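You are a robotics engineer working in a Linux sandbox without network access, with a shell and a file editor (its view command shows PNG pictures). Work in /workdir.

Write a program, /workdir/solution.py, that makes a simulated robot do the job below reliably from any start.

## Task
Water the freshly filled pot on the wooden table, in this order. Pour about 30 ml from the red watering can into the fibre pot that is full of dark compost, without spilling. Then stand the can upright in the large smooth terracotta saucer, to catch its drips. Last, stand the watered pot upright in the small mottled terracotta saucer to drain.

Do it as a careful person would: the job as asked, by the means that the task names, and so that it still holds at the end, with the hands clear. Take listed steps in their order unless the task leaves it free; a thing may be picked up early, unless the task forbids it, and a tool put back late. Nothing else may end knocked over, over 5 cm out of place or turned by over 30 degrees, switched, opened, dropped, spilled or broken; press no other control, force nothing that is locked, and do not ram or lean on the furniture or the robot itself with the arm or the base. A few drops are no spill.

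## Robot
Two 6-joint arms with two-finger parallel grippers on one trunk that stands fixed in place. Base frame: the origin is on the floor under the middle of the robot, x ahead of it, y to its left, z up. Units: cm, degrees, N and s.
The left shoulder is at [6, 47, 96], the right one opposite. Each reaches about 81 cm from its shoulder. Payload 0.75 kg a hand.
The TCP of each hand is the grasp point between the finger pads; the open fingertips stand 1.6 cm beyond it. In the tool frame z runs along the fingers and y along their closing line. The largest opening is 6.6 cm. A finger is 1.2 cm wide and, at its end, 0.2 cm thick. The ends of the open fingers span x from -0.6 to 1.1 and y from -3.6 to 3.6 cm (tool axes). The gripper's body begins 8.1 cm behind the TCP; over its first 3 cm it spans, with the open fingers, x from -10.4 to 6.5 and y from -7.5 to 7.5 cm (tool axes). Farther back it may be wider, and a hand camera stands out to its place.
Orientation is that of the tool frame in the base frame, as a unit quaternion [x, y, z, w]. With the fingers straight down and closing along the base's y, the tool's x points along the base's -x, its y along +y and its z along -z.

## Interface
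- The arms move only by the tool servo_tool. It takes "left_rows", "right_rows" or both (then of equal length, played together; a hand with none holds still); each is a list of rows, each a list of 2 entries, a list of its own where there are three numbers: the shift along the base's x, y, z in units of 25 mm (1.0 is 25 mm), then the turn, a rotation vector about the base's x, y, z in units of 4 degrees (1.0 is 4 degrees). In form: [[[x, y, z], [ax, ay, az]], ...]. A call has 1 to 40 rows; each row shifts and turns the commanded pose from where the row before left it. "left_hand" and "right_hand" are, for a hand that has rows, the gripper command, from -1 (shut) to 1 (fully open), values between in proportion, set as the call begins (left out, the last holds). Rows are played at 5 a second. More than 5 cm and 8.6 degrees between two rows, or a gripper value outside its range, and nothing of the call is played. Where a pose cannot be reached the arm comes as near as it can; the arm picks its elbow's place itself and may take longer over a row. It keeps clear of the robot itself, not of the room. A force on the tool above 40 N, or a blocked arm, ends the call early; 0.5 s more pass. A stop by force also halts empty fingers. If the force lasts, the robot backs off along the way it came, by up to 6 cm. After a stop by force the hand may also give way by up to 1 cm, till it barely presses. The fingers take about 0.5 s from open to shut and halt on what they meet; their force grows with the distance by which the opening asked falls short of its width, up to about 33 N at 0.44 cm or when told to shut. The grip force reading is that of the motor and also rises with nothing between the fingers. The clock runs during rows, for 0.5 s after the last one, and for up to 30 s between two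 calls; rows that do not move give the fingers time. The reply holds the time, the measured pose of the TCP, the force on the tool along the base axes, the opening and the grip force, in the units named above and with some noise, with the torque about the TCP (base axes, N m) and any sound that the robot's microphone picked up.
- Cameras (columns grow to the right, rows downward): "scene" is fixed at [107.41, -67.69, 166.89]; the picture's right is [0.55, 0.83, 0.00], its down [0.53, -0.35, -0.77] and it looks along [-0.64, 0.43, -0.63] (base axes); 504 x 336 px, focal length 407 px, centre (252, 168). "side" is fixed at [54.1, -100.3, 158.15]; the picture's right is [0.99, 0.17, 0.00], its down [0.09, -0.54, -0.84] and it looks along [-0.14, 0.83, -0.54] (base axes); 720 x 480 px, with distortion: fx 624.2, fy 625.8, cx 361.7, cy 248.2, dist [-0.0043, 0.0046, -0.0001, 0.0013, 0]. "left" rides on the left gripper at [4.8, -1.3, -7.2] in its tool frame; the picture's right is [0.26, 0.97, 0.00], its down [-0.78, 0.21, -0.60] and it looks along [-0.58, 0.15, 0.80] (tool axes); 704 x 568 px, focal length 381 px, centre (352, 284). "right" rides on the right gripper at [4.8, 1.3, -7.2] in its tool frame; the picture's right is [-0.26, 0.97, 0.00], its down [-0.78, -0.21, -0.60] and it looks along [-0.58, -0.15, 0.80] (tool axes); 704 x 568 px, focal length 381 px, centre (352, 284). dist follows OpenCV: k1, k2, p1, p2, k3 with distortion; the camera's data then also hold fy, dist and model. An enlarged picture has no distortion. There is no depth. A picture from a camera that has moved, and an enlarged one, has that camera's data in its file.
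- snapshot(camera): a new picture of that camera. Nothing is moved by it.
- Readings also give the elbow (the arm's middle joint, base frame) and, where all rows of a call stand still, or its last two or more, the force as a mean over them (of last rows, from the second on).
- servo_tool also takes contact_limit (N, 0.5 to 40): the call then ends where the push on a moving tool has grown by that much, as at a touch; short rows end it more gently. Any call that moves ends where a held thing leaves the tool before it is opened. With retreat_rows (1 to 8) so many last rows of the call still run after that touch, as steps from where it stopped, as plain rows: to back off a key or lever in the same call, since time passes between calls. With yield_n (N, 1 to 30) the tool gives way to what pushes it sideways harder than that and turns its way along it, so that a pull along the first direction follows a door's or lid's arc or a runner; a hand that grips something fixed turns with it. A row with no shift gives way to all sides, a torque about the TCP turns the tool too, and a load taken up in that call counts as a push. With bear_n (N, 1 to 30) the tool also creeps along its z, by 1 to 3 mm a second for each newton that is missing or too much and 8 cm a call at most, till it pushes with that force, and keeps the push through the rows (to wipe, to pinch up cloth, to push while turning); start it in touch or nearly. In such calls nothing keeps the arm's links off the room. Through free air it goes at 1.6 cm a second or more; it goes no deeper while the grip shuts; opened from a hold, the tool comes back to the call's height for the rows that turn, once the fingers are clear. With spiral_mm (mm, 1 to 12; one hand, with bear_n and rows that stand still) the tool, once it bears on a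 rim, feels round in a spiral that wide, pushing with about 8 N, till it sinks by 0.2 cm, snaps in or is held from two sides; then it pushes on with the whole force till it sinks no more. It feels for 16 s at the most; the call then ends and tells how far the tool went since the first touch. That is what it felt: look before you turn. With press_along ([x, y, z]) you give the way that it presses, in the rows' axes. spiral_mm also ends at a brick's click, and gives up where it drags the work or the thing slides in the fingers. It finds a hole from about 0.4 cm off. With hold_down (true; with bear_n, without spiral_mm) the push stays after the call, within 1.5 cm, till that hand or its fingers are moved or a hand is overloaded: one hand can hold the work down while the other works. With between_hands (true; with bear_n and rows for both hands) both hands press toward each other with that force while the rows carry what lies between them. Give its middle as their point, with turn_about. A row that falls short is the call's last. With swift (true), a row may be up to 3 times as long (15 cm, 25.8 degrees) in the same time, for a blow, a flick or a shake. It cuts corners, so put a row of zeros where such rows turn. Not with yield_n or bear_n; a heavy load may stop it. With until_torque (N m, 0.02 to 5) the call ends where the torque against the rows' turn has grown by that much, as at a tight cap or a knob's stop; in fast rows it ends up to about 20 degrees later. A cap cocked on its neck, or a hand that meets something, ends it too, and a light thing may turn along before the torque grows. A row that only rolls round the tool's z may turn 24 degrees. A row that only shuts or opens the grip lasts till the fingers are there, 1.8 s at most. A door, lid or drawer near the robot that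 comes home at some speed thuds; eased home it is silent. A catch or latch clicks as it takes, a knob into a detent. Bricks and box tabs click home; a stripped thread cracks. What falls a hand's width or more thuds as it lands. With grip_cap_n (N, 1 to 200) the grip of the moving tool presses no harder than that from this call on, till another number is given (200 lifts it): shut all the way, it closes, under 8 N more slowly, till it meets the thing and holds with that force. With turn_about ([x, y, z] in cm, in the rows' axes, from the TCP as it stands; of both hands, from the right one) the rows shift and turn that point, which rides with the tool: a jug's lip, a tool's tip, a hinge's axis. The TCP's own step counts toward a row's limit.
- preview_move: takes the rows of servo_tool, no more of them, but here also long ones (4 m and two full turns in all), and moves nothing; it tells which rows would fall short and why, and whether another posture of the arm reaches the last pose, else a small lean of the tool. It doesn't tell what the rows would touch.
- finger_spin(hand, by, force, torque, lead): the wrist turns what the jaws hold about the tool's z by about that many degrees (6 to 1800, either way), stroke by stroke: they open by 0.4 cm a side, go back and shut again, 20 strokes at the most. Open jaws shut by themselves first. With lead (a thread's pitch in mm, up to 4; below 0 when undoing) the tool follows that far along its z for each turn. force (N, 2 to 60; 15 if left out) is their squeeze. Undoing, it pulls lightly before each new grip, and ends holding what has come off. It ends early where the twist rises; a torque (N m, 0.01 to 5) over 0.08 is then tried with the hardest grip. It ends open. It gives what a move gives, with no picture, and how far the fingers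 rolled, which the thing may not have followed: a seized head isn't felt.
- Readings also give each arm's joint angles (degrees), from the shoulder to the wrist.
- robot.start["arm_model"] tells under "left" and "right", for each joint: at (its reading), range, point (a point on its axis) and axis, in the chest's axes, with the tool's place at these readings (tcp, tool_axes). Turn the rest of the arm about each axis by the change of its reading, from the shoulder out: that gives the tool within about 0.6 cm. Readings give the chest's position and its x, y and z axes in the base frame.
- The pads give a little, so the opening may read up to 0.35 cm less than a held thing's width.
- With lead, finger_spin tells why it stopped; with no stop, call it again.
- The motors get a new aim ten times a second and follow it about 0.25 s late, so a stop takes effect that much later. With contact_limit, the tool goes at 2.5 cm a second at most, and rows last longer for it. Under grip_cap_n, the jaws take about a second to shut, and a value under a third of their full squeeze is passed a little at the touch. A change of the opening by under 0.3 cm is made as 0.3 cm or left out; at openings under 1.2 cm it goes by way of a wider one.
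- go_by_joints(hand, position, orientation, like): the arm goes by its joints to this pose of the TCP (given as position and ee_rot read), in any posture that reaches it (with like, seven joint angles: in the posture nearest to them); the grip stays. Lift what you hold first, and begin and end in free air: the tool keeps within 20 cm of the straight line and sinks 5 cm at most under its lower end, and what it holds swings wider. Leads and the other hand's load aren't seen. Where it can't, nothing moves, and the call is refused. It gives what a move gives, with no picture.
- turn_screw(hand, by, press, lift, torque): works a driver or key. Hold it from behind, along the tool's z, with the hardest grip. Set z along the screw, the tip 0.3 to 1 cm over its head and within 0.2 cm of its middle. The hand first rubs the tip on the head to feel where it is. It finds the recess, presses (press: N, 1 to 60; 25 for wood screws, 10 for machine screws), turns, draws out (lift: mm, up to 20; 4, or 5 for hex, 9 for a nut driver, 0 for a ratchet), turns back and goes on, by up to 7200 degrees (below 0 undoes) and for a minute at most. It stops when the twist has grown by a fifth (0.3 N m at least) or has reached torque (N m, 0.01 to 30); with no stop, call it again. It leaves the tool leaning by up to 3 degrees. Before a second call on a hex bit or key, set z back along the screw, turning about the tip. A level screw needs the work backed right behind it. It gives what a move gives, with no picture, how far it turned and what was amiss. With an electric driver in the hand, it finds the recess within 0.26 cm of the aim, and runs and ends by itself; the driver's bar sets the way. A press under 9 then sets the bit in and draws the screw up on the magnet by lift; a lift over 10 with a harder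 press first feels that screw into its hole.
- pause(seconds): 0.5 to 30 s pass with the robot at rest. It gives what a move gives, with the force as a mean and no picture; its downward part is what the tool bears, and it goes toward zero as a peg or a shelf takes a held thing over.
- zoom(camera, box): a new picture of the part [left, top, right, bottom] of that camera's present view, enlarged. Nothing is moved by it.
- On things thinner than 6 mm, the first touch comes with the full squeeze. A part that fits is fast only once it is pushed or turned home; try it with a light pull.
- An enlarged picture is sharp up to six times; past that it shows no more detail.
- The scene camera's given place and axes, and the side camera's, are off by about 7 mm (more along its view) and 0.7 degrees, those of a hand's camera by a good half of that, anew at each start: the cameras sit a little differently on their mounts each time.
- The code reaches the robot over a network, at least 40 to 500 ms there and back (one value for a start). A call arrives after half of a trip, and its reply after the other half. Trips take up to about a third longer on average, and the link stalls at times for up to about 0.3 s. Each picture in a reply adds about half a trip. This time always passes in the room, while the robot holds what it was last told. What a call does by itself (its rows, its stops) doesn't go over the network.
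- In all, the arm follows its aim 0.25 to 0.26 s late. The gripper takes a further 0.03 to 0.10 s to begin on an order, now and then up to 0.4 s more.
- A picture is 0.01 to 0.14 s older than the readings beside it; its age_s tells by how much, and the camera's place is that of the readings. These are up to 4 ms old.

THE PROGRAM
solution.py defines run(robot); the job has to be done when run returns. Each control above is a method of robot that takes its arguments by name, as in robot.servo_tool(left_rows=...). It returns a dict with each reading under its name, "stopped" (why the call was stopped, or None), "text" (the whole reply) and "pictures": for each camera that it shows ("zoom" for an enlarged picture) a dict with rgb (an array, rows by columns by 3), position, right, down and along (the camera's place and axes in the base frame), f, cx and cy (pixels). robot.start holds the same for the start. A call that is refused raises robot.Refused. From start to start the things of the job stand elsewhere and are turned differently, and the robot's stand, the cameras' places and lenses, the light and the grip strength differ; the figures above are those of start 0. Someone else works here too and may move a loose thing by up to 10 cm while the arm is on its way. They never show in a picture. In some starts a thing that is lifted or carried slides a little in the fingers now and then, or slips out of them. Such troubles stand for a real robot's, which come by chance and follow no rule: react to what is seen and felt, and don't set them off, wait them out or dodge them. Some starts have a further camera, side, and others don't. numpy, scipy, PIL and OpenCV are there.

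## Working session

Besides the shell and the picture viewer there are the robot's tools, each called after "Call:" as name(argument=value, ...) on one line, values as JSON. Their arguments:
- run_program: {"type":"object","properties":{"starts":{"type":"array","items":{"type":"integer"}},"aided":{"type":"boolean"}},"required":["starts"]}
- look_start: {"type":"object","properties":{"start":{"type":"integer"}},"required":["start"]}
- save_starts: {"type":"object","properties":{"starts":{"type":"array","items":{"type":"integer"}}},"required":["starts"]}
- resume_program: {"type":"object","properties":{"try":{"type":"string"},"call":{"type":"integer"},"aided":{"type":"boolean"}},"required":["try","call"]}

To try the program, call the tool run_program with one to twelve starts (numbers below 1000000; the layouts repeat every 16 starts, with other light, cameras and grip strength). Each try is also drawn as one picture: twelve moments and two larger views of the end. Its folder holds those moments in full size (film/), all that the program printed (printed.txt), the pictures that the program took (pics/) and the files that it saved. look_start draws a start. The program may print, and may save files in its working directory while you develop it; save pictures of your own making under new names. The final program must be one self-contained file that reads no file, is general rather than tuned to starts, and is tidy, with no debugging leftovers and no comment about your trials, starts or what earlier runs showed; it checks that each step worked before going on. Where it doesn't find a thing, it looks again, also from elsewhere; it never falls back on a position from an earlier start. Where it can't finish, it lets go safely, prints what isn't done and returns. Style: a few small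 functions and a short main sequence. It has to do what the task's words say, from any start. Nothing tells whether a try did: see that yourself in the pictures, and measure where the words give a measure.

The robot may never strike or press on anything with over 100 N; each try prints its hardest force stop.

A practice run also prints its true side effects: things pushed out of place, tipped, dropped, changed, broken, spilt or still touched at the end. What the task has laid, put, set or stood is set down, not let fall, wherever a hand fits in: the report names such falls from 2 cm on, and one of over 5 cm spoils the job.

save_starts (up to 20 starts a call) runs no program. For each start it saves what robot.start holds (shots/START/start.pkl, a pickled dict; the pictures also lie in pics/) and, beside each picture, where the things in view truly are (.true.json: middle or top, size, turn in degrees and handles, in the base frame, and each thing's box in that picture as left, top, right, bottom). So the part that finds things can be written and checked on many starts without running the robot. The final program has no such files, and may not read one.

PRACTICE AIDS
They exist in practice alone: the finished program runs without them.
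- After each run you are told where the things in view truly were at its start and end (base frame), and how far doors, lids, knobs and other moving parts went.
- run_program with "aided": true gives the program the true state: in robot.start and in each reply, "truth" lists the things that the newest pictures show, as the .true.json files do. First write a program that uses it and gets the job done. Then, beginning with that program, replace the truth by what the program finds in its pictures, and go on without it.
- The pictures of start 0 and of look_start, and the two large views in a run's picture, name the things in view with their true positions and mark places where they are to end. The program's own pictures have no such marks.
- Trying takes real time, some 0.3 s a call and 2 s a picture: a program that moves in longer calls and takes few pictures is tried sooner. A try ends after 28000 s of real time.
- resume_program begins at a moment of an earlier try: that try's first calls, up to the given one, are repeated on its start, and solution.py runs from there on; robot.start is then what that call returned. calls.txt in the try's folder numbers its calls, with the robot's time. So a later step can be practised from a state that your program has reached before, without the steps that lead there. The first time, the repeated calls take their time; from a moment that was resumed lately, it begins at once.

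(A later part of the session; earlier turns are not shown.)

```bash
cd /workdir && cat src/a_geo.py src/b_things.py src/c_see.py
```

```text
"""Water the filled pot, then stand the can and the pot in their saucers.

The right arm handles the can and the left arm the pot. The arms' readings are
too coarse for fine work, so each hand finds its grasp with its own camera, and
the free hand's camera watches the pour and the setting down. The amount poured
is read from the waterline inside the can.

Lengths are in cm, angles in degrees; poses are 4 x 4 matrices in the base frame.
"""
import collections
import contextlib
import functools
import itertools

import cv2
import numpy as np
from scipy.interpolate import CubicSpline
from scipy.ndimage import map_coordinates
from scipy.optimize import brentq, minimize
from scipy.spatial.transform import Rotation

DOSE, DOSE_SLACK = 30.0, 2.0        # ml to pour, and how much less will do
TABLE = 85.0                        # height of the table top
WORK_AREA = np.array([[25, -55], [90, 50]])
SURVEY = [(52, y) for y in (10, -20, 28, -5, -35)]   # spots that a hand may look at in search of a thing
UP = np.array([0, 0, 1.0])


class Setback(Exception):
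    """A step did not work; it may be tried again."""


FAILURES = (Setback, ValueError, cv2.error)     # the last two come of a picture that the fits can make no sense of


# ---------------------------------------------------------------- geometry

def unit(v):
    v = np.asarray(v, float)
    return v / np.linalg.norm(v, axis=-1, keepdims=True)


def pose(axes, place=(0, 0, 0)):
    T = np.eye(4)
    T[:3, :3], T[:3, 3] = axes, place
    return T


def shift(x=0.0, y=0.0, z=0.0):
    return pose(np.eye(3), (x, y, z))


def turn(x=0.0, y=0.0, z=0.0):
    return pose(cv2.Rodrigues(np.radians([x, y, z]))[0])


def inv(T):
    return pose(T[:3, :3].T, -T[:3, :3].T @ T[:3, 3])


def carry(T, points):
    """Points given in the frame T, expressed in the frame that T is given in."""
    return np.asarray(points, float) @ T[:3, :3].T + T[:3, 3]


def step_between(A, B):
    """The shift and the rotation vector that take pose A to pose B."""
    return B[:3, 3] - A[:3, 3], Rotation.from_matrix(B[:3, :3] @ A[:3, :3].T).as_rotvec(degrees=True)


def stepped(T, move, spin):
    return pose(turn(*spin)[:3, :3] @ T[:3, :3], T[:3, 3] + move)


def distance(A, B):
    return np.linalg.norm(A[:3, 3] - B[:3, 3])


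def near(A, B, cm, degrees):
    return distance(A, B) < cm and np.linalg.norm(step_between(A, B)[1]) < degrees


def heading(T):
    return np.degrees(np.arctan2(T[1, 0], T[0, 0]))


def lean(T, up=UP):
    return np.degrees(np.arccos(np.clip(T[:3, 2] @ up, -1, 1)))


def axes_from(z, y):
    """Right-handed axes with this z, and y as near to the given one as can be."""
    z = unit(z)
    y = unit(y - z * np.dot(y, z))
    return np.c_[np.cross(y, z), y, z]


def stood_up(T, up):
    """The pose T, turned about its origin till its z is along up."""
    return pose(axes_from(up, T[:3, 1]), T[:3, 3])


def oval(a, b, z, count=12):
    t = np.linspace(0, 2 * np.pi, count, endpoint=False)
    return np.c_[a * np.cos(t), b * np.sin(t), np.full(count, z)]


def placed(T, balls):
    return np.c_[carry(T, balls[:, :3]), balls[:, 3]]


def gap(a, b):
    """The least distance between two sets of balls (x, y, z, radius)."""
    return (np.linalg.norm(a[:, None, :3] - b[:, :3], axis=2) - a[:, None, 3] - b[:, 3]).min()


# ---------------------------------------------------------------- shapes of the things

def lathe(profile, per_cm=1.0):
    """A surface grid of level ovals; the profile's rows are (z, half length[, half width])."""
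    rows = np.array(profile, float)
    rows = np.vstack([np.linspace(a, b, 1 + int(per_cm * (b[0] - a[0])), endpoint=False)
                      for a, b in zip(rows, rows[1:])] + [rows[-1]])
    return np.array([oval(row[1], row[-1], row[0], 48) for row in rows])


def tube(knots, count):
    """A surface grid along a curve in the xz plane; knots are (x, z, half depth, half width)."""
    curve, s = CubicSpline(range(len(knots)), knots), np.linspace(0, len(knots) - 1, count)
    section = oval(1, 1, 0, 24)
    return np.array([[x, 0, z] + section[:, :1] * a * [-dz, 0, dx] - section[:, 1:2] * [0, b, 0]
                     for (x, z, a, b), (dx, dz) in zip(curve(s), unit(curve(s, 1)[:, :2]))])


def capped(grid):
    """The grid with both ends folded in, so that their edges show in an outline."""
    def fold(end, next_to_it, scale):
        middle = end.mean(0)
        return [middle + (end - middle) * scale + 0.03 * unit(middle - next_to_it.mean(0))]
    return np.concatenate([fold(grid[0], grid[1], 0.9), fold(grid[0], grid[1], 0.97), grid,
                           fold(grid[-1], grid[-2], 0.97), fold(grid[-1], grid[-2], 0.9)])


def normals(grid):
    along = unit(np.diff(grid, axis=0))
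    along = np.concatenate([along[:1], along[1:] + along[:-1], along[-1:]])
    n = unit(np.cross(np.roll(grid, -1, 1) - np.roll(grid, 1, 1), along))
    mid = len(grid) // 2
    return n * np.sign(np.sum(n[mid] * (grid[mid] - grid[mid].mean(0))))


class Thing:
    """A thing's looks, in a frame whose origin is the middle of its foot.

    patch: the surfaces that show its colour; tint: that colour as log red/green and
    log blue/green; rest: the height its foot stands at; balls: its bulk;
    sure: the share of its outline that has to match a picture.
    """

    def __init__(self, name, grids, tint, balls, rest=TABLE, patch=None, sure=0.6):
        self.name, self.tint, self.rest, self.sure = name, np.array(tint), rest, sure
        self.grids, self.normals, self.patch = grids, [normals(grid) for grid in grids], patch or grids
        self.balls = np.array(balls, float)
        points = np.concatenate([grid.reshape(-1, 3) for grid in grids])
        low, high = points.min(0), points.max(0)
        self.middle, self.size = (low + high) / 2, high - low


CAN_BODY = np.array([[0, 5.62, 3.75], [0.15, 5.89, 4.05], [0.5, 5.99, 4.13], [2, 5.92, 4.08], [6, 5.79, 4.0],
                     [7.2, 5.74, 3.98], [8, 5.56, 3.84], [9, 4.87, 3.38], [10, 4.15, 2.88],
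                     [10.52, 3.84, 2.7], [11.03, 3.71, 2.59], [11.16, 3.69, 2.58]])
CAN_HANDLE = [[3.38, 10.53, 0.45, 0.68], [2.69, 13.07, 0.5, 0.77], [1.38, 15.18, 0.51, 0.75],
              [-1.0, 16.02, 0.57, 0.72], [-3.68, 15.51, 0.53, 0.74], [-5.9, 13.63, 0.5, 0.78],
              [-7.36, 10.6, 0.51, 0.76], [-7.73, 7.19, 0.5, 0.77], [-7.03, 4.41, 0.52, 0.75],
              [-5.71, 2.31, 0.54, 0.76]]
CAN_SPOUT = [[5.09, 2.94, 1.71, 1.32], [9.0, 5.61, 1.01, 0.91], [12.07, 8.54, 0.75, 0.72],
             [14.67, 11.69, 0.59, 0.59], [16.5, 14.12, 0.57, 0.56]]
CAN_STRUT = [[3.4, 10.56, 0.5, 0.23], [11.71, 9.37, 0.51, 0.23]]
CAN_LIP = np.array([16.9, 0, 13.85])        # where the water leaves the spout
CAN_MOUTH = 11.1                            # height of the filling hole
CAN_RIMS = [oval(3.47, 2.38, 11.15, 72)[4:-3] - [0.03, 0, 0],       # of the filling hole and of the spout
            carry(shift(16.5, 0, 14.12) @ turn(y=36), oval(0.43, 0.43, 0, 28))]
CAN = Thing('watering can',
            [capped(lathe(CAN_BODY, 0.6)), tube(CAN_HANDLE, 37), capped(tube(CAN_SPOUT, 21)), tube(CAN_STRUT, 12)],
            (1.05, -0.11),
            [[-2.3, 0, 3.5, 4.6], [2.3, 0, 3.5, 4.6], [0, 0, 8, 4.6], [-6.5, 0, 7, 2.5], [-6, 0, 12, 2.3],
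             [-2, 0, 14.5, 2.3], [2, 0, 13.5, 2.3], [8.5, 0, 6, 2.6], [11.5, 0, 8.5, 1.8], [14, 0, 11, 1.6],
             [16, 0, 13.5, 1.3]])

POT_WALL = [[0, 1.88], [0.3, 2.05], [4.2, 2.69], [4.6, 2.85], [5.4, 3.02], [5.7, 3.12], [5.9, 3.1]]
POT_TOP, POT_MOUTH = 5.85, 2.84
POT_RIM = oval(POT_MOUTH, POT_MOUTH, POT_TOP, 60)
POT = Thing('filled pot', [capped(lathe(POT_WALL, 3))], (0.31, -0.36), [[0, 0, 2, 2.8], [0, 0, 4.2, 3.4]],
            rest=TABLE + 1.5, patch=[lathe([[5.6, 2.5], [5.7, 1.6], [5.8, 0.7]])], sure=0.48)

SAUCER_RIM = np.array([[2.45, 7.42], [2.55, 7.5], [2.72, 7.45], [2.8, 7.3]])
SAUCER_FLOOR = 0.305                        # height of the floor, as a share of the rim's
LARGE_SAUCER, SMALL_SAUCER = (
    Thing(name, [capped(lathe(SAUCER_RIM * scale))], (0.51, -0.39), np.c_[oval(6, 6, 1) * scale, [2] * 12],
          patch=[lathe(np.array([[2.5, 7], [2.55, 5], [2.6, 2.5]]) * scale)], sure=sure)
    for name, scale, sure in (('large saucer', 1.004, 0.72), ('small saucer', 0.752, 0.6)))

FINGER = np.array([[[x, y, z] for x in xs for y in (0, depth)]     # sections; y counts from its inner face
                   for xs, depth, z in (((-0.25, 0.9), 0.15, 1.7), ((-2.3, 2.2), 3.1, -5.5))])
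FINGER_END = np.array([[1.15, 4.05, 0.0], [0.82, 3.3, 1.6], [-0.16, 3.27, 1.6], [-0.5, 3.27, 0.0]])


# ---------------------------------------------------------------- seeing

class View:
    """A picture together with its camera."""

    def __init__(self, picture):
        self.axes = np.array([picture[key] for key in ('right', 'down', 'along')], float)
        self.eye = np.array(picture['position'], float)
        self.f, self.centre = picture['f'], np.array([picture['cx'], picture['cy']])
        self.rgb = cv2.GaussianBlur(np.asarray(picture['rgb'], np.float32), (0, 0), 0.7)
        self.shape = self.rgb.shape[:2]
        logs = np.log(cv2.GaussianBlur(self.rgb, (0, 0), 0.7) + 6)
        self.light, self.tint = logs[..., 1], logs[..., ::2] - logs[..., 1:2]
        self.grey, self.hidden = self.off_tint((0, 0)) < 0.22, np.zeros(self.shape, bool)

    def depth(self, points):
        return (points - self.eye) @ self.axes[2]

    def project(self, points):
        p = (points - self.eye) @ self.axes.T
        return self.centre + self.f * p[..., :2] / np.maximum(p[..., 2:], 0.1)

    def ray(self, pixels):
        p = (np.asarray(pixels) - self.centre) / self.f
        return unit(p @ self.axes[:2] + self.axes[2])

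    def at_height(self, pixels, z):
        ray = self.ray(pixels)
        return self.eye + ray * (z - self.eye[2]) / ray[..., 2:]

    def holds(self, pixels, margin=4):
        return np.all((pixels > margin) & (pixels < np.array(self.shape[::-1]) - margin), axis=-1)

    def cover(self, grids, T):
        """The mask of what the surfaces cover at pose T."""
        mask = np.zeros(self.shape, np.uint8)
        for grid in grids:
            pixels = np.round((np.clip(self.project(carry(T, grid)), -9e3, 9e3) - 0.5) * 8).astype(np.int32)
            for i in range(len(grid) - 1):
                cv2.fillConvexPoly(mask, cv2.convexHull(pixels[i:i + 2].reshape(-1, 2)), 1, 8, 3)
        return mask

    def off_tint(self, tint):
        return np.linalg.norm(self.tint - np.float32(tint), axis=2)

    def coloured(self, thing):
        """The mask of what has the thing's colour."""
        if thing is CAN:
            return self.tint.sum(2) > 0.55
        if thing is POT:
            smooth = cv2.blur(self.tint, (3, 3))
            return (self.light < 3.85) & (smooth[..., 0] - smooth[..., 1] > 0.25) & (smooth[..., 0] < 0.6)
        return (self.off_tint(thing.tint) < 0.15) & (self.light > 3.8)


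def grown(mask, size):
    return cv2.dilate(np.uint8(mask), np.ones((size, size))) > 0


def sample(layer, pixels):
    return map_coordinates(layer, [pixels[..., 1] - 0.5, pixels[..., 0] - 0.5], order=1, mode='nearest')


def on_picture(view, points, outward):
    """The points' pixels, and the outward directions there."""
    return view.project(points), unit(outward @ view.axes[:2].T)


def outline(view, thing, T):
    """Points of the thing's outline at pose T, and the surface normals there."""
    eye, found = carry(inv(T), view.eye), []
    for grid, n in zip(thing.grids, thing.normals):
        data = np.dstack([grid, n, np.sum(n * (grid - eye), 2)])
        for a, b in ((data, np.roll(data, -1, 1)), (data[:-1], data[1:])):
            grazing = a[..., 6] * b[..., 6] < 0
            a, b = a[grazing], b[grazing]
            found.append(a + (b - a) * a[:, 6:] / (a[:, 6:] - b[:, 6:]))
    found = np.concatenate(found)
    points, outward = carry(T, found[:, :3]), found[:, 3:6] @ T[:3, :3].T
    pixels, n = on_picture(view, points, outward)
    free = sample(view.cover(thing.grids, T), pixels + 2.5 * n) == 0
    return points[free], outward[free]


def line_edge(view, points):
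    """A line's points, and its normals across the view, to the right of the way it runs."""
    return points, unit(np.cross(points - view.eye, np.gradient(points, axis=0)))


def near_rim(view, rim, T):
    """The rim of an opening where it cuts off the view of what is inside."""
    points, outward = line_edge(view, carry(T, rim))
    spokes, to_eye = unit(points - points.mean(0)), unit(view.eye - points)
    front = (np.sum(spokes * to_eye, 1) > -0.1) & (to_eye @ unit(np.cross(spokes[0], spokes[1])) > 0.2)
    return points[front], outward[front]


def finger_ends(view, T):
    """The edges of the open fingers' ends, for the tool at pose T."""
    lines = [line_edge(view, carry(T, np.linspace(a, b, 14)[1:-1][::side] * [1, side, 1]))
             for a, b in zip(FINGER_END, FINGER_END[1:]) for side in (1, -1)]
    return tuple(np.concatenate(part) for part in zip(*lines))


def contours(view, thing, T):
    """The thing's kinds of edge: where they lie at a pose, and a layer that falls outward across them."""
    whole = functools.partial(outline, view, thing)
    hidden = view.hidden if thing is CAN else view.hidden | view.coloured(CAN)
    blind = np.where(grown(hidden, 5), np.nan, 0)
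    if thing is CAN:
        redness, nearby = view.rgb @ np.float32([1, -2, 1]), grown(view.coloured(CAN), 7)
        redness = blind + np.where(nearby, redness, np.maximum(redness, 0))
        return [(whole, redness)] + [(functools.partial(near_rim, view, rim), -redness) for rim in CAN_RIMS]
    if thing is POT:
        wall = (view.cover(POT.grids, T) > view.cover(POT.patch, T)) & (view.light > 3.6) & ~view.grey & ~hidden
        tint = np.median(view.tint[wall], 0) if wall.any() else POT.tint
        return [(whole, blind - 200 * view.off_tint(tint)),
                (functools.partial(near_rim, view, POT_RIM), blind - 60 * view.light)]
    shine = cv2.GaussianBlur(cv2.dilate(view.rgb[..., 0], np.ones((7, 7))), (0, 0), 3) + 20
    clay = cv2.GaussianBlur(view.rgb @ np.float32([200, -320, 80]), (0, 0), 0.7) / shine
    return [(whole, blind + clay + 40 * np.log(view.rgb[..., 0] + 6))]


def edge_offsets(layer, pixels, n, reach):
    """How far along n the layer falls most steeply, and whether that is a clear edge."""
    s = np.arange(-reach - 1, reach + 1.01, 0.5)
    values = sample(layer, pixels[:, None] + s[:, None] * n[:, None])
    fall, s = np.nan_to_num(values[:, :-4] - values[:, 4:]) / 2, s[2:-2]
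    best = np.argmax(fall * np.exp(-0.5 * (s / reach) ** 2), 1)
    inner = np.clip(best, 1, len(s) - 2)
    a, b, c = (fall[np.arange(len(best)), inner + k] for k in (-1, 0, 1))
    fine = np.clip(0.5 * (a - c) / np.minimum(a - 2 * b + c, -1e-6), -1, 1)
    return s[inner] + 0.5 * fine, (b > 5) & (best == inner)


def edge_misfit(view, kinds, T, reach):
    """For each edge point: its offset in pixels, that offset's slope against a move of the pose,
    whether a clear edge was found, and whether anything stands in the way."""
    parts = []
    for where, layer in kinds:
        points, outward = where(T)
        pixels, n = on_picture(view, points, outward)
        offset, clear = edge_offsets(layer, pixels, n, reach)
        slope = np.stack([np.sum((view.project(points + 0.01 * e) - pixels) * n, 1) * 100 for e in np.eye(3)], 1)
        inside = view.holds(pixels)
        blocked = ~inside | np.isnan(sample(layer, pixels)) | (sample(np.uint8(view.grey), pixels - 2 * n) > 0)
        parts.append((offset, np.c_[slope, np.radians(np.cross(points - T[:3, 3], slope))], clear & inside, blocked))
    return (np.concatenate(part) for part in zip(*parts))


def fit_edges(view, kinds, guess, slack, px_per_cm):
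    """The pose at which the edges match the picture, and the share of them that do.

    slack: how far x, y, z and the turns about them may well be from the guess.
    """
    T, stiffness = guess, 1 / np.array(slack) ** 2
    for reach in np.maximum(np.array([1.2, 0.9, 0.6, 0.45, 0.3, 0.2, 0.15, 0.15]) * px_per_cm, 2.5).round():
        offset, slope, clear, blocked = edge_misfit(view, kinds, T, reach)
        if clear.sum() < 12:
            return guess, 0.0
        weight = clear / (1 + (offset / (0.3 * reach)) ** 2) / (0.5 * reach) ** 2
        change = np.linalg.solve(slope.T @ (slope * weight[:, None]) + np.diag(stiffness),
                                 slope.T @ (weight * offset) + stiffness * np.concatenate(step_between(T, guess)))
        T = stepped(T, change[:3], change[3:])
    matched = clear & (abs(offset) < max(1.2, 0.08 * px_per_cm))
    return T, matched.sum() / max(np.sum(matched | ~blocked), 0.35 * len(offset))


def fit(view, thing, guess, slack, widen=1.0):
    if not view.cover(thing.patch, guess).any():
        return guess, 0.0
    px_per_cm = view.f / max(np.linalg.norm(carry(guess, thing.middle) - view.eye), 8)
    return fit_edges(view, contours(view, thing, guess), guess, slack, widen * px_per_cm)


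def slide_onto(view, thing, T, reach, rise):
    """Pose T shifted, by up to reach on the level and rise in height, till the thing's colour fills it
    and does not spill over; and how well it then does, up to 1."""
    inside = carry(T, np.concatenate([grid.reshape(-1, 3) for grid in thing.patch]))
    if thing is POT:
        outside = carry(T, oval(POT_MOUTH + 0.35, POT_MOUTH + 0.35, POT_TOP, 60))
    else:
        points, outward = outline(view, thing, T)
        inside = np.vstack([inside[::len(inside) // len(points) + 1], points - 0.3 * outward])
        outside = points + 0.6 * outward
    inside, outside = (p[::len(p) // 120 + 1] for p in (inside, outside))
    field = np.pad(np.where(view.hidden, 0, 2.0 * view.coloured(thing) - 1), 1)

    def colour(points):
        pixels = np.clip(view.project(points) + 1, 0, np.array(field.shape[::-1]) - 1).astype(int)
        return field[pixels[..., 1], pixels[..., 0]].mean(1)
    best = np.zeros(3)
    for step, span in ((1, reach), (0.33, 1)):
        level, height = (step * np.arange(-n, n + 1) for n in (int(span / step), int(min(span, rise) / step)))
        shifts = best + np.stack(np.meshgrid(level, level, height), -1).reshape(-1, 3)
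        scores = 0.6 * colour(inside + shifts[:, None]) - 0.4 * colour(outside + shifts[:, None])
        best = shifts[np.argmax(scores - 0.008 * np.linalg.norm(shifts * [1, 1, 2], axis=1))]
    return shift(*best) @ T, scores.max()


def guesses(view, thing):
    """Poses on the table at which the thing may stand, the likeliest first."""
    mask, found = np.uint8(view.coloured(thing) & ~view.hidden), []
    _, _, stats, centres = cv2.connectedComponentsWithStats(cv2.morphologyEx(mask, cv2.MORPH_OPEN, np.ones((3, 3))))
    height = thing.patch[0][..., 2].mean()
    for area, centre in zip(stats[1:, 4], centres[1:]):
        place = view.at_height(centre, thing.rest + height) - height * UP
        if view.depth(place) < 8 or np.any(place[:2] < WORK_AREA[0]) or np.any(place[:2] > WORK_AREA[1]):
            continue
        if 0.2 < area / max(view.cover(thing.patch, shift(*place)).sum(), 100) < 3:
            found += [slide_onto(view, thing, shift(*place) @ turn(z=angle), 0.3 * thing.size[0], 0)
                      for angle in (range(0, 360, 15) if thing is CAN else [0])]
    return [T for T, score in sorted(found, key=lambda item: -item[1])[:3] if score > 0.25]


def pot_in_fingers(view, tool, hold):
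    """The held pot's pose in the tool frame, by its silhouette; it may have slid or swung from hold.

    A swing that the hand cannot undo and stay off the table is left out: the pot rights itself as it lands.
    """
    core = cv2.erode(view.cover(POT.grids, tool @ hold), np.ones((61, 61))) > 0
    unlike = cv2.GaussianBlur(view.off_tint(np.median(view.tint[core], 0)), (0, 0), 2)
    like = np.where(view.hidden | (view.light < 2.8), 0, np.clip((0.17 - unlike) / 0.04, -1, 1))[::2, ::2]
    rings = np.vstack([oval(0.96 * r, 0.96 * r, z, 36) for z, r in POT_WALL])

    def slipped(slip):
        return shift(*slip[:3]) @ turn(y=10 * slip[3]) @ hold

    def misfit(slip):
        hull = cv2.convexHull(np.int32(4 * view.project(carry(tool @ slipped(slip), rings))))
        return 0.001 * slip @ slip - np.sum(like * cv2.fillConvexPoly(np.zeros(like.shape), hull, 1, 8, 3)) / core.sum()
    starts = [0.7 * np.eye(5, 4, -1) + [0, 0, 0, swing] for swing in (0, -2, 2)]
    fits = [minimize(misfit, start[0], method='Nelder-Mead', options={'initial_simplex': start, 'xatol': 0.02})
            for start in starts]
    held = slipped(min(fits, key=lambda result: result.fun).x)
    return stepped(held, 0, (0, min(60 - lean(held, -UP), 0), 0))


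# ---------------------------------------------------------------- the water in the can

def outside_cavity(points):
    """Above zero for points, in the can's frame, that lie beyond its inner wall."""
    length, width = (np.interp(points[..., 2], CAN_BODY[2:, 0], CAN_BODY[2:, k] - 0.15) for k in (1, 2))
    return np.hypot(points[..., 0] / length, points[..., 1] / width) - 1


CELL = 0.2
CAVITY = np.mgrid[-5.9:6:CELL, -4.1:4.2:CELL, 0.3:10:CELL].reshape(3, -1).T
CAVITY = CAVITY[outside_cavity(CAVITY) < 0]


def volume_below(up, level):
    """The ml that the can holds below a plane given in its own frame."""
    return CELL ** 3 * np.clip((level - CAVITY @ up) / CELL + 0.5, 0, 1).sum()


def tilt_for(volume, head):
    """The tilt at which that much water stands head cm above the lip."""
    def excess(tilt):
        up = turn(y=-tilt)[:3, 2]
        return volume_below(up, up @ CAN_LIP + head) - volume
    return brentq(excess, 0, 85, xtol=0.02)


def waterline(view, can):
    """Points, in the can's frame, where the water seen through the filling hole meets the far wall."""
    hole = view.cover([lathe([[CAN_MOUTH - 0.1, 3.2, 2.15], [CAN_MOUTH, 3.2, 2.15]])], can)
    handle = grown(view.cover(CAN.grids[1:2], can), 7)
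    water = np.uint8(view.tint[..., 0] < 0.35)
    row, column = np.nonzero((water > cv2.erode(water, np.ones((3, 3)))) & (hole > handle))
    slope = np.gradient(cv2.GaussianBlur(np.float32(water), (0, 0), 2))
    pixels, n = np.c_[column, row] + 0.5, unit(1e-9 - np.c_[slope[1][row, column], slope[0][row, column]])
    offset, clear = edge_offsets(view.rgb @ np.float32([-1, 1, 1]), pixels, n, 3)
    eye = carry(inv(can), view.eye)
    clear &= n @ unit(view.axes[:2] @ can[:3, 1]) * -np.sign(eye[1]) > 0.75
    rays = view.ray(pixels + offset[:, None] * n)[clear] @ can[:3, :3]
    length = (CAN_MOUTH - eye[2]) / rays[:, 2:]
    for half in 10 * 0.5 ** np.arange(14):
        length += half * (outside_cavity(eye + (length + half) * rays) < 0)[:, None]
    return eye + length * rays


def level_points(view, can, up):
    """The waterline without its strays."""
    points = waterline(view, can)
    heights = carry(can, points) @ up
    alike = abs(heights[:, None] - heights) < 0.2
    if alike.sum(1).max(initial=0) < 12:
        raise Setback('the waterline does not show')
    return points[alike[alike.sum(1).argmax()]]


def water_volume(view, can, up):
    """The ml in the can, by its waterline."""
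    normal = up @ can[:3, :3]
    return volume_below(normal, level_points(view, can, up).mean(0) @ normal)


def levelled(view, can, up):
    """The vertical, set right by the waterline where that clearly slopes against it."""
    points, ahead = carry(can, level_points(view, can, up)), unit(np.cross(can[:3, 1], up))
    slope = np.polyfit(points @ ahead, points @ up, 1)[0]
    return unit(up - slope * ahead) if abs(slope) > np.radians(2.2) else up
```

```bash
cd /workdir && cat src/d_arm.py src/e_plan.py
```

```text
# ---------------------------------------------------------------- the arms

JOINTS = [0, 1, 3, 4, 5, 6]                             # the readings that belong to real joints
JOINT_AXES = [2, 1, 1, 2, 1, 2]
SAG = np.array([0, 0.185, 0.1, 0.5, 0.4, 0.4])          # degrees that a joint gives per N m of the arm's weight
GIVE = np.array([0, 0.45, 0.2, 1.0, 1.0, 1.0])          # the same per N m of a load
STICK = np.array([0.11, 0.36, 0.18, 0.15, 0.15, 0.12])  # degrees that it trails by friction
RUB = np.array([0, 0.095, 0.07, 0.05, 0.05, 0.05])      # and so many more per N m
TUCKED = [-10, 75]                                      # shoulder and elbow of an arm that is drawn in
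SETTLED = np.array([0.14, 0.16, 0.2, 0.5, 0.5, 0.5])
FINGERS = np.array([[0, y * side, z, r] for side in (1, -1)
                    for y, z, r in ((3.4, 0, 1.6), (3.9, -2.3, 1.6), (4.3, -4.8, 2.1))])
HAND = np.vstack([FINGERS, [[0, 0, -6, 3.5], [0, 5.5, -9.6, 2.6], [0, -5.5, -9.6, 2.6], [0, 0, -10, 3.5],
                            [4.3, 0, -9.3, 2.7], [-4.5, 0, -10.5, 2.5], [-8, 0, -10.3, 3],
                            [0, 0, -14.5, 3.8], [0, 0, -19.5, 4]]])


class Linkage:
    """An arm's kinematics, with the joint angles signed so that both arms are alike."""

    def __init__(self, model, chest):
        shoulder, elbow, wrist = np.array(model['point'])[[1, 3, 5]]
        self.shoulder, self.range = shoulder + chest, np.array(model['range'])[JOINTS]
        links = np.diff([shoulder, elbow, wrist, model['tcp']], axis=0)
        self.upper, self.fore, self.hand = np.linalg.norm(links, axis=1)
        self.sign = np.where(np.equal(JOINT_AXES, 2), np.sign(model['axis'][0][2]), 1)
        crook = np.degrees(np.arcsin(np.cross(UP, unit(elbow - shoulder)) @ model['axis'][1])) - model['at'][1]
        self.zero = np.array([0, crook, -crook, 0, 0, 0])

    def frames(self, q):
        """The frame after each joint, then the tool's."""
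        frames = [shift(*self.shoulder)]
        for length, axis, angle in zip((0, 0, self.upper, 0, self.fore, 0), JOINT_AXES, q + self.zero):
            frames.append(frames[-1] @ shift(z=length) @ turn(*angle * np.eye(3)[axis]))
        return np.array(frames[1:] + [frames[-1] @ shift(z=self.hand)])

    def tool(self, q):
        return self.frames(q)[-1]

    def postures(self, T):
        """The joint angles, with the elbow up, that reach the tool pose T."""
        x, y, z = T[:3, 3] - self.hand * T[:3, 2] - self.shoulder
        cosine = (x * x + y * y + z * z - self.upper ** 2 - self.fore ** 2) / (2 * self.upper * self.fore)
        if abs(cosine) >= 1:
            return []
        bend = np.arccos(cosine)
        lift = np.arctan2(np.hypot(x, y), z) - np.arctan2(np.sin(bend), self.upper / self.fore + cosine)
        arm = np.degrees([np.arctan2(y, x), lift, bend])
        M = (turn(z=arm[0]) @ turn(y=arm[1] + arm[2])).T @ T
        wrists = ([np.arctan2(s * M[1, 2], s * M[0, 2]), s * np.arccos(np.clip(M[2, 2], -1, 1)),
                   np.arctan2(s * M[2, 1], -s * M[2, 0])] for s in (1, -1))
        return [q for q in (np.r_[arm, np.degrees(wrist)] - self.zero for wrist in wrists) if self.margin(q) > 2]

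    def margin(self, q):
        return min((q - self.range[:, 0]).min(), (self.range[:, 1] - q).min())

    def strain(self, q):
        """Small for an easy posture; over 1 near a joint's limit, at full stretch or with a straight wrist."""
        spare_reach = (self.upper + self.fore) * (1 - np.cos(np.radians(q[2] + self.zero[2]) / 2))
        return max(10 / self.margin(q), 3.5 / spare_reach, 20 / (abs(q[4]) + 0.1))

    def line(self, q, goals, about=np.eye(4), step=2.0):
        """The postures, from q on, that take a frame riding with the tool straight through the goals."""
        path = []
        for goal in goals:
            start = self.tool(q) @ about
            move, spin = step_between(start, goal)
            count = 1 + int(max(np.linalg.norm(move), np.linalg.norm(spin) / 2.5) / step)
            for share in np.arange(1, count + 1) / count:
                options = self.postures(stepped(start, move * share, spin * share) @ inv(about))
                options = [p for p in options if abs(p - q).max() < 30 and p[4] * q[4] > 0]
                if not options:
                    raise Setback('a pose is out of reach')
                q = options[0]
                path.append(q)
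        return path

    def balls(self, q):
        frames = self.frames(q)
        forearm = np.linspace(frames[2, :3, 3], frames[4, :3, 3], 5, endpoint=False)
        return np.vstack([placed(frames[-1], HAND), np.c_[forearm, np.full(5, 3.5)]])

    def torques(self, q, load):
        """The N m on each joint from the arm's own weight, and from a load of so many kg below the TCP."""
        frames = self.frames(q)
        places, axes = frames[:, :3, 3], frames[range(6), :3, JOINT_AXES] * -1

        def of(mass, place, last_joint):
            return 0.0981 * mass * np.sum(axes * np.cross(place - places[:6], UP), 1) * (np.arange(6) <= last_joint)
        own = (of(0.8, (places[1] + 2 * places[2]) / 3, 1) + of(0.7, (places[2] + places[4]) / 2, 2)
               + of(0.9, 0.55 * places[4] + 0.45 * places[6], 4))
        return own, of(load[0], carry(frames[-1], load[1]), 5)


class Arm(Linkage):
    """An arm whose moves allow for the sag and the friction of its joints.

    grip: how it takes the thing it is at; hold: that thing's pose in the tool frame while it is held;
    origin: where it was taken from; bias: how far off level and off the table it stood there by the readings.
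    """

    def __init__(self, robot, name, readings):
        super().__init__(robot.start['arm_model'][name], robot.start['chest position'])
        self.robot, self.name, self.readings = robot, name, readings
        self.grip, self.hold, self.origin, self.bias, self.weight_share = None, None, None, np.eye(4), 0.0
        inward = -20 * np.sign(self.shoulder[1])
        self.parked = np.array([inward, *TUCKED, 0, 100, 0])
        self.way, self.trim = np.zeros(6), np.zeros(6)
        self.aim, self.command = self.joints(), self.pose()
        view = View(robot.start['pictures'][name])
        self.camera = inv(self.pose()) @ pose(view.axes.T, view.eye)
        self.field = view.centre / view.f
        self.mount_error, self.mount_score = np.zeros(3), 0.6

    def read(self, what):
        return self.readings[f'{self.name}_{what}']

    def joints(self):
        return np.array(self.read('joint angles'))[JOINTS] * self.sign

    def pose(self):
        return pose(Rotation.from_quat(self.read('ee_rot')).as_matrix(), self.read('position'))

    def holds(self):
        return self.hold is not None and self.grip.widths[0] < self.read('grip_width') < self.grip.widths[1]

    def bulk(self, q):
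        """The balls of the arm and its load."""
        load = [] if self.hold is None else [placed(self.tool(q) @ self.hold, self.grip.thing.balls)]
        return np.vstack([self.balls(q)] + load)

    def lead(self, q):
        """The angles to ask for so that the joints come to rest at q."""
        self.way = np.where(abs(q - self.aim) > 0.02, np.sign(q - self.aim), self.way)
        self.aim = q
        load = (0, np.zeros(3)) if self.hold is None else (self.grip.mass * self.weight_share,
                                                           carry(self.hold, [0, 0, 3.5]))
        own, extra = self.torques(q, load)
        return q - SAG * own - GIVE * extra + self.way * (STICK + RUB * abs(own + extra)) + self.trim

    def call(self, control, **arguments):
        """One call to the robot; a move that is refused, stopped or falls short is a setback."""
        try:
            reply = control(**arguments)
            self.readings.update(reply)
            trouble = reply['stopped'] or next((key for key in reply if 'out of reach' in key), None)
        except self.robot.Refused as refusal:
            trouble = refusal
        if trouble:
            self.aim, self.command = self.joints(), self.pose()
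            raise Setback(f'the {self.name} arm stopped: {trouble}')

    def play(self, path, weight_share=None, **options):
        """Follows the postures, a row each; the share of the load that the arm bears may change on the way."""
        rows, last = [], self.weight_share if weight_share is None else weight_share
        for q, self.weight_share in zip(path, np.linspace(self.weight_share, last, len(path) + 1)[1:]):
            goal = self.tool(self.lead(q))
            move, spin = step_between(self.command, goal)
            count = 1 + int(max(np.linalg.norm(move) / 4.5, np.linalg.norm(spin) / 8))
            rows += [[(move / count / 2.5).tolist(), (spin / count / 4).tolist()]] * count
            self.command = goal
        rows.append([[0, 0, 0], [0, 0, 0]])
        for i in range(0, len(rows), 40):
            self.call(self.robot.servo_tool, **{f'{self.name}_rows': rows[i:i + 40]}, **options)

    def move(self, goal, about=np.eye(4), step=1.0):
        """Goes straight to the goal, then trims the joints till they read as they should."""
        self.play(self.line(self.aim, [goal], about, step))
        for _ in range(3):
            error = (self.aim - self.joints()) * (abs(self.aim - self.joints()) > SETTLED)
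            if not error.any() or near(self.pose(), self.tool(self.aim), 0.22, 0.8):
                break
            self.way = np.clip(self.way + np.sign(error), -1, 1)
            self.trim = np.clip(self.trim + 0.6 * error, -2, 2)
            self.play([self.aim])

    def jump(self, q):
        """Goes to the posture by the joints."""
        self.trim = np.zeros(6)
        q = self.lead(q)
        self.command = self.tool(q)
        self.call(self.robot.go_by_joints, hand=self.name, position=self.command[:3, 3].tolist(),
                  orientation=Rotation.from_matrix(self.command[:3, :3]).as_quat().tolist(),
                  like=np.insert(q * self.sign, 2, 0).tolist())

    def fingers(self, opening, **options):
        self.play([self.aim] * 7, **{f'{self.name}_hand': opening}, **options)

    def look(self):
        """A view from the hand; where the open fingers show well, they tell how the camera sits on its mount."""
        picture = self.robot.snapshot(camera=self.name)['pictures'][self.name]
        view = View(picture)
        if self.read('grip_width') > 6.5:
            tool = pose(view.axes.T, view.eye) @ inv(self.camera)
            seen, score = fit_edges(view, [(functools.partial(finger_ends, view), -60 * view.light)], tool,
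                                    (0.4, 0.4, 0.4, 0.01, 0.01, 0.01), 20)
            if score > self.mount_score:
                self.mount_error, self.mount_score = view.axes @ (tool - seen)[:3, 3], score
        view.eye = view.eye + self.mount_error @ view.axes
        fingers = [(FINGER + [0, self.read('grip_width') / 2, 0]) * [1, side, 1] for side in (1, -1)]
        view.hidden = view.cover(fingers, self.pose()) > 0
        return view


# ---------------------------------------------------------------- planning

Grip = collections.namedtuple('Grip', 'thing grasps opening force widths mass lift')
CAN_GRIP = Grip(CAN, [(shift(-2.9, 0, 15.8) @ turn(y=-16) @ turn(z=skew) @ pose(axes_from([0, side, 0], UP * flip)),
                       abs(skew) / 50 + 0.1 * (flip != side))
                      for side in (1, -1) for flip in (1, -1) for skew in (0, -20, 20)],
                opening=0.15, force=200, widths=(0.2, 1.6), mass=0.35, lift=5.0)
POT_GRIP = Grip(POT, [(turn(z=angle) @ shift(-0.3, 0, 3.6) @ turn(y=132 - flatter), abs(angle) / 100 + flatter / 4)
                      for angle in range(-75, 76, 15) for flatter in (0, 10)],
                opening=1.0, force=7, widths=(1.0, 6.3), mass=0.08, lift=4.0)
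APPROACH = [(14, 1.5), (9.5, 0), (5.5, 0), (-0.3, 0)]   # how far behind and above the grasp the hand halts
POUR_TILTS = (15, 25, 42)                               # safe with any filling, about at rest, the steepest
THROW = 2.4                                             # how far the stream carries beyond the lip


def pouring(tilt):
    """The can, tilted so far, aimed at the pot's middle and clear of its rim and tray; in the pot's frame."""
    T = turn(y=tilt) @ shift(*-CAN_LIP)
    return shift(-THROW, 0, max(POT_TOP + 2.6, 2.2 - carry(T, [5.9, 0, 0])[2])) @ T


def clearance(job, arm, path, spare=()):
    """How far the arm stays from the other arm and from the things on the table, except those to spare."""
    other = job.other(arm)
    spare = [*spare, *(each.grip.thing for each in (arm, other) if each.hold is not None)]
    standing = [placed(T, thing.balls) for thing, T in job.places.items() if thing in (CAN, POT) and thing not in spare]
    obstacles = np.vstack([other.bulk(other.aim), *standing])
    return min(gap(arm.bulk(q), obstacles) for q in path)


def headroom(balls):
    """How far the balls stay above the clutter, which is low in the work area and may be tall beside it."""
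    x, y, z, r = balls.T
    beside = (x + r > WORK_AREA[0, 0] + 8) & ((y - r < WORK_AREA[0, 1] - 15) | (y + r > WORK_AREA[1, 1] + 2))
    return (z - r - TABLE - np.where(beside, 22, 4)).min()


def path_cost(job, arm, path, spare=()):
    """Low for a short and easy path with room around it."""
    room = clearance(job, arm, path[::2] + path[-1:], spare)
    strain = max(arm.strain(q) for q in path)
    if room < 2.5 or strain > job.most_strain():
        raise Setback('there is no clear path')
    return strain ** 2 + 2 / room + len(path) / 40


def ranked(options, plan):
    """The plans that can be made of the options, the cheapest first; a plan is (cost, ...)."""
    plans = []
    for option in options:
        with contextlib.suppress(Setback):
            plans.append(plan(option))
    if not plans:
        raise Setback('no way was found for the arm')
    return sorted(plans, key=lambda item: item[0])


def arc(A, B, centre):
    """Poses from A to B that keep their distance from the centre."""
    a, b = (complex(*(T[:2, 3] - centre[:2])) for T in (A, B))
    move, spin = step_between(A, B)
    for share in (0.25, 0.5, 0.75, 1):
        T, place = stepped(A, move * share, spin * share), a * (b / a) ** share
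        T[:2, 3] = centre[:2] + [place.real, place.imag]
        yield T


def plan_pour(job, arm, q, hold):
    """The cost, the pot's frame turned to the way of pouring, and the path that brings the can there."""
    def plan(angle):
        pot = job.places[POT] @ turn(z=angle)
        path = arm.line(q, arc(arm.tool(q) @ hold, pot @ shift(z=2) @ pouring(0) @ arm.bias, pot[:3, 3]), hold)
        tilts = arm.line(path[-1], [pot @ pouring(tilt) @ arm.bias for tilt in POUR_TILTS], hold)
        return path_cost(job, arm, path + tilts, [CAN, POT]) + job.whim() / 2, pot, path
    return ranked(range(0, 360, 10), plan)[0]


def plan_grasp(job, arm, grip):
    """The tool's pose in the thing's frame, and the posture that the approach begins in."""
    place = job.places[grip.thing]

    def stops(grasp):
        return [place @ shift(z=up) @ grasp @ shift(z=-back) for back, up in APPROACH]

    def plan(option):
        grasp, cost, q = option
        path = arm.line(q, stops(grasp)[1:] + [place @ shift(z=grip.lift) @ grasp])
        cost += path_cost(job, arm, path, [grip.thing]) + abs(q[3]) / 500 + job.whim()
        if grip.thing is CAN and job.poured < DOSE - DOSE_SLACK:
            cost += plan_pour(job, arm, path[-1], inv(grasp))[0]
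        return cost, grasp, q
    arm.bias = np.eye(4)
    return ranked([(grasp, cost, q) for grasp, cost in grip.grasps for q in arm.postures(stops(grasp)[0])], plan)[0][1:]


def drawn_back(tool):
    """The tool's poses on its way back from a thing."""
    return [tool @ shift(z=-9), shift(z=1.5) @ tool @ shift(z=-12)]


def hovering(arm, seat, short):
    """The load's pose at its carrying height, so many cm short of the seat."""
    back = -short * unit((seat @ inv(arm.hold))[:3, 2] * [1, 1, 0])
    return shift(*back[:2], arm.grip.thing.rest + arm.grip.lift - TABLE - 0.7) @ seat


def plan_seat(job, arm, place, short):
    """The load's pose when stood at the place, the path that brings it near there, and the postures after that."""
    thing, start = arm.grip.thing, arm.tool(arm.aim) @ arm.hold
    centre = job.places[POT if thing is CAN else CAN][:3, 3]
    kept_free = placed(job.places[POT], np.array([[-6, 0, 8, 6]]))

    def plan(angle):
        seat = shift(*place) @ turn(z=heading(start) + angle)
        over = hovering(arm, seat @ arm.bias, short)
        tool = seat @ arm.bias @ inv(arm.hold)
        path = arm.line(arm.aim, arc(start, over, centre), arm.hold)
        sweep = arm.line(path[-1], [tool, *drawn_back(tool)])
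        cost = path_cost(job, arm, path + sweep, [POT]) + job.whim()
        if thing is CAN:
            facing = unit((job.other(arm).shoulder - place) * [1, 1, 0]) @ tool[:3, 2]
            return cost - 2 * facing + 5 / max(gap(placed(seat, CAN.balls), kept_free), 0.1), seat, path, sweep
        return cost + abs(angle) / 60, seat, path, sweep
    return ranked(range(-180, 180, 15), plan)[0][1:]


def hidden_share(eye, points, balls):
    """The share of the points that the balls hide, or nearly hide, from the eye."""
    rays, centres = points - eye, balls[:, :3] - eye
    reach = np.clip(unit(rays) @ centres.T, 0, np.linalg.norm(rays, axis=1)[:, None])
    miss = np.linalg.norm(unit(rays)[:, None] * reach[..., None] - centres, axis=2) - balls[:, 3]
    return np.clip(1 - miss.min(1), 0, 1).mean()


def plan_view(job, arm, points, frame, direction, spread, keep_off):
    """Postures that show the points, the best first, and keep off the given balls.

    The camera is to lie from the frame's origin in about this direction, or in its mirror image in y.
    """
    dice, views, in_the_way = job.dice, [], job.other(arm).balls(job.other(arm).aim)
    for _ in range(4000):
        noise, length = dice.normal(size=3), dice.uniform(19, 45)
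        eye = carry(frame, unit(unit(direction) * [1, dice.choice([1, -1]), 1] + noise * spread) * length)
        axes = axes_from(unit(points - eye).mean(0), dice.normal(size=3)) @ turn(*dice.normal((-6, 0), (8, 5)))[:3, :3]
        tool = pose(axes, eye) @ inv(arm.camera)
        for q in arm.postures(tool):
            if arm.strain(q) > job.most_strain():
                continue
            seen = (points - eye) @ axes
            outside = np.any(abs(seen[:, :2] / seen[:, 2:]) > arm.field - 0.15, axis=1).mean()
            hidden = hidden_share(eye, points, np.vstack([placed(tool, FINGERS), in_the_way]))
            balls = arm.balls(q)
            room = min(gap(balls, keep_off), headroom(balls))
            if room > 4.5:
                views.append((0.3 * noise @ noise + length / 12 + 8 * (outside + hidden) + 5 / room
                              + 0.5 * arm.strain(q) ** 2 + abs(q - arm.aim).max() / 150, q))
    return [q for _, q in sorted(views, key=lambda view: view[0])[:8]]


def plan_travel(job, arm, goal):
    """Postures that lead the free arm to the goal through clear space, no more than 40 degrees apart."""
    def between(postures, step):
        return [q for a, b in zip([arm.aim] + postures, postures)
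                for q in np.linspace(a, b, 2 + int(abs(b - a).max() / step))[1:]]

    def room(q):
        return min(clearance(job, arm, [q]), headroom(arm.balls(q)))

    def aside(q):
        return np.clip(job.dice.normal(q, 15), *(arm.range + [5, -5]).T)
    first, last = (np.r_[q[0], TUCKED, q[3:]] for q in (arm.aim, goal))
    needed = min(3.5, room(arm.aim) - 0.5, room(goal) - 0.5)
    detours = [[aside(arm.aim), first, last, aside(goal)] for _ in range(40 * job.setbacks)]
    for way in ([], [first], [last], [first, last], [first, arm.parked, last], *detours):
        if all(room(q) > needed for q in between(way + [goal], 3)):
            return between(way + [goal], 40)
    raise Setback(f'there is no clear way for the {arm.name} arm')
```

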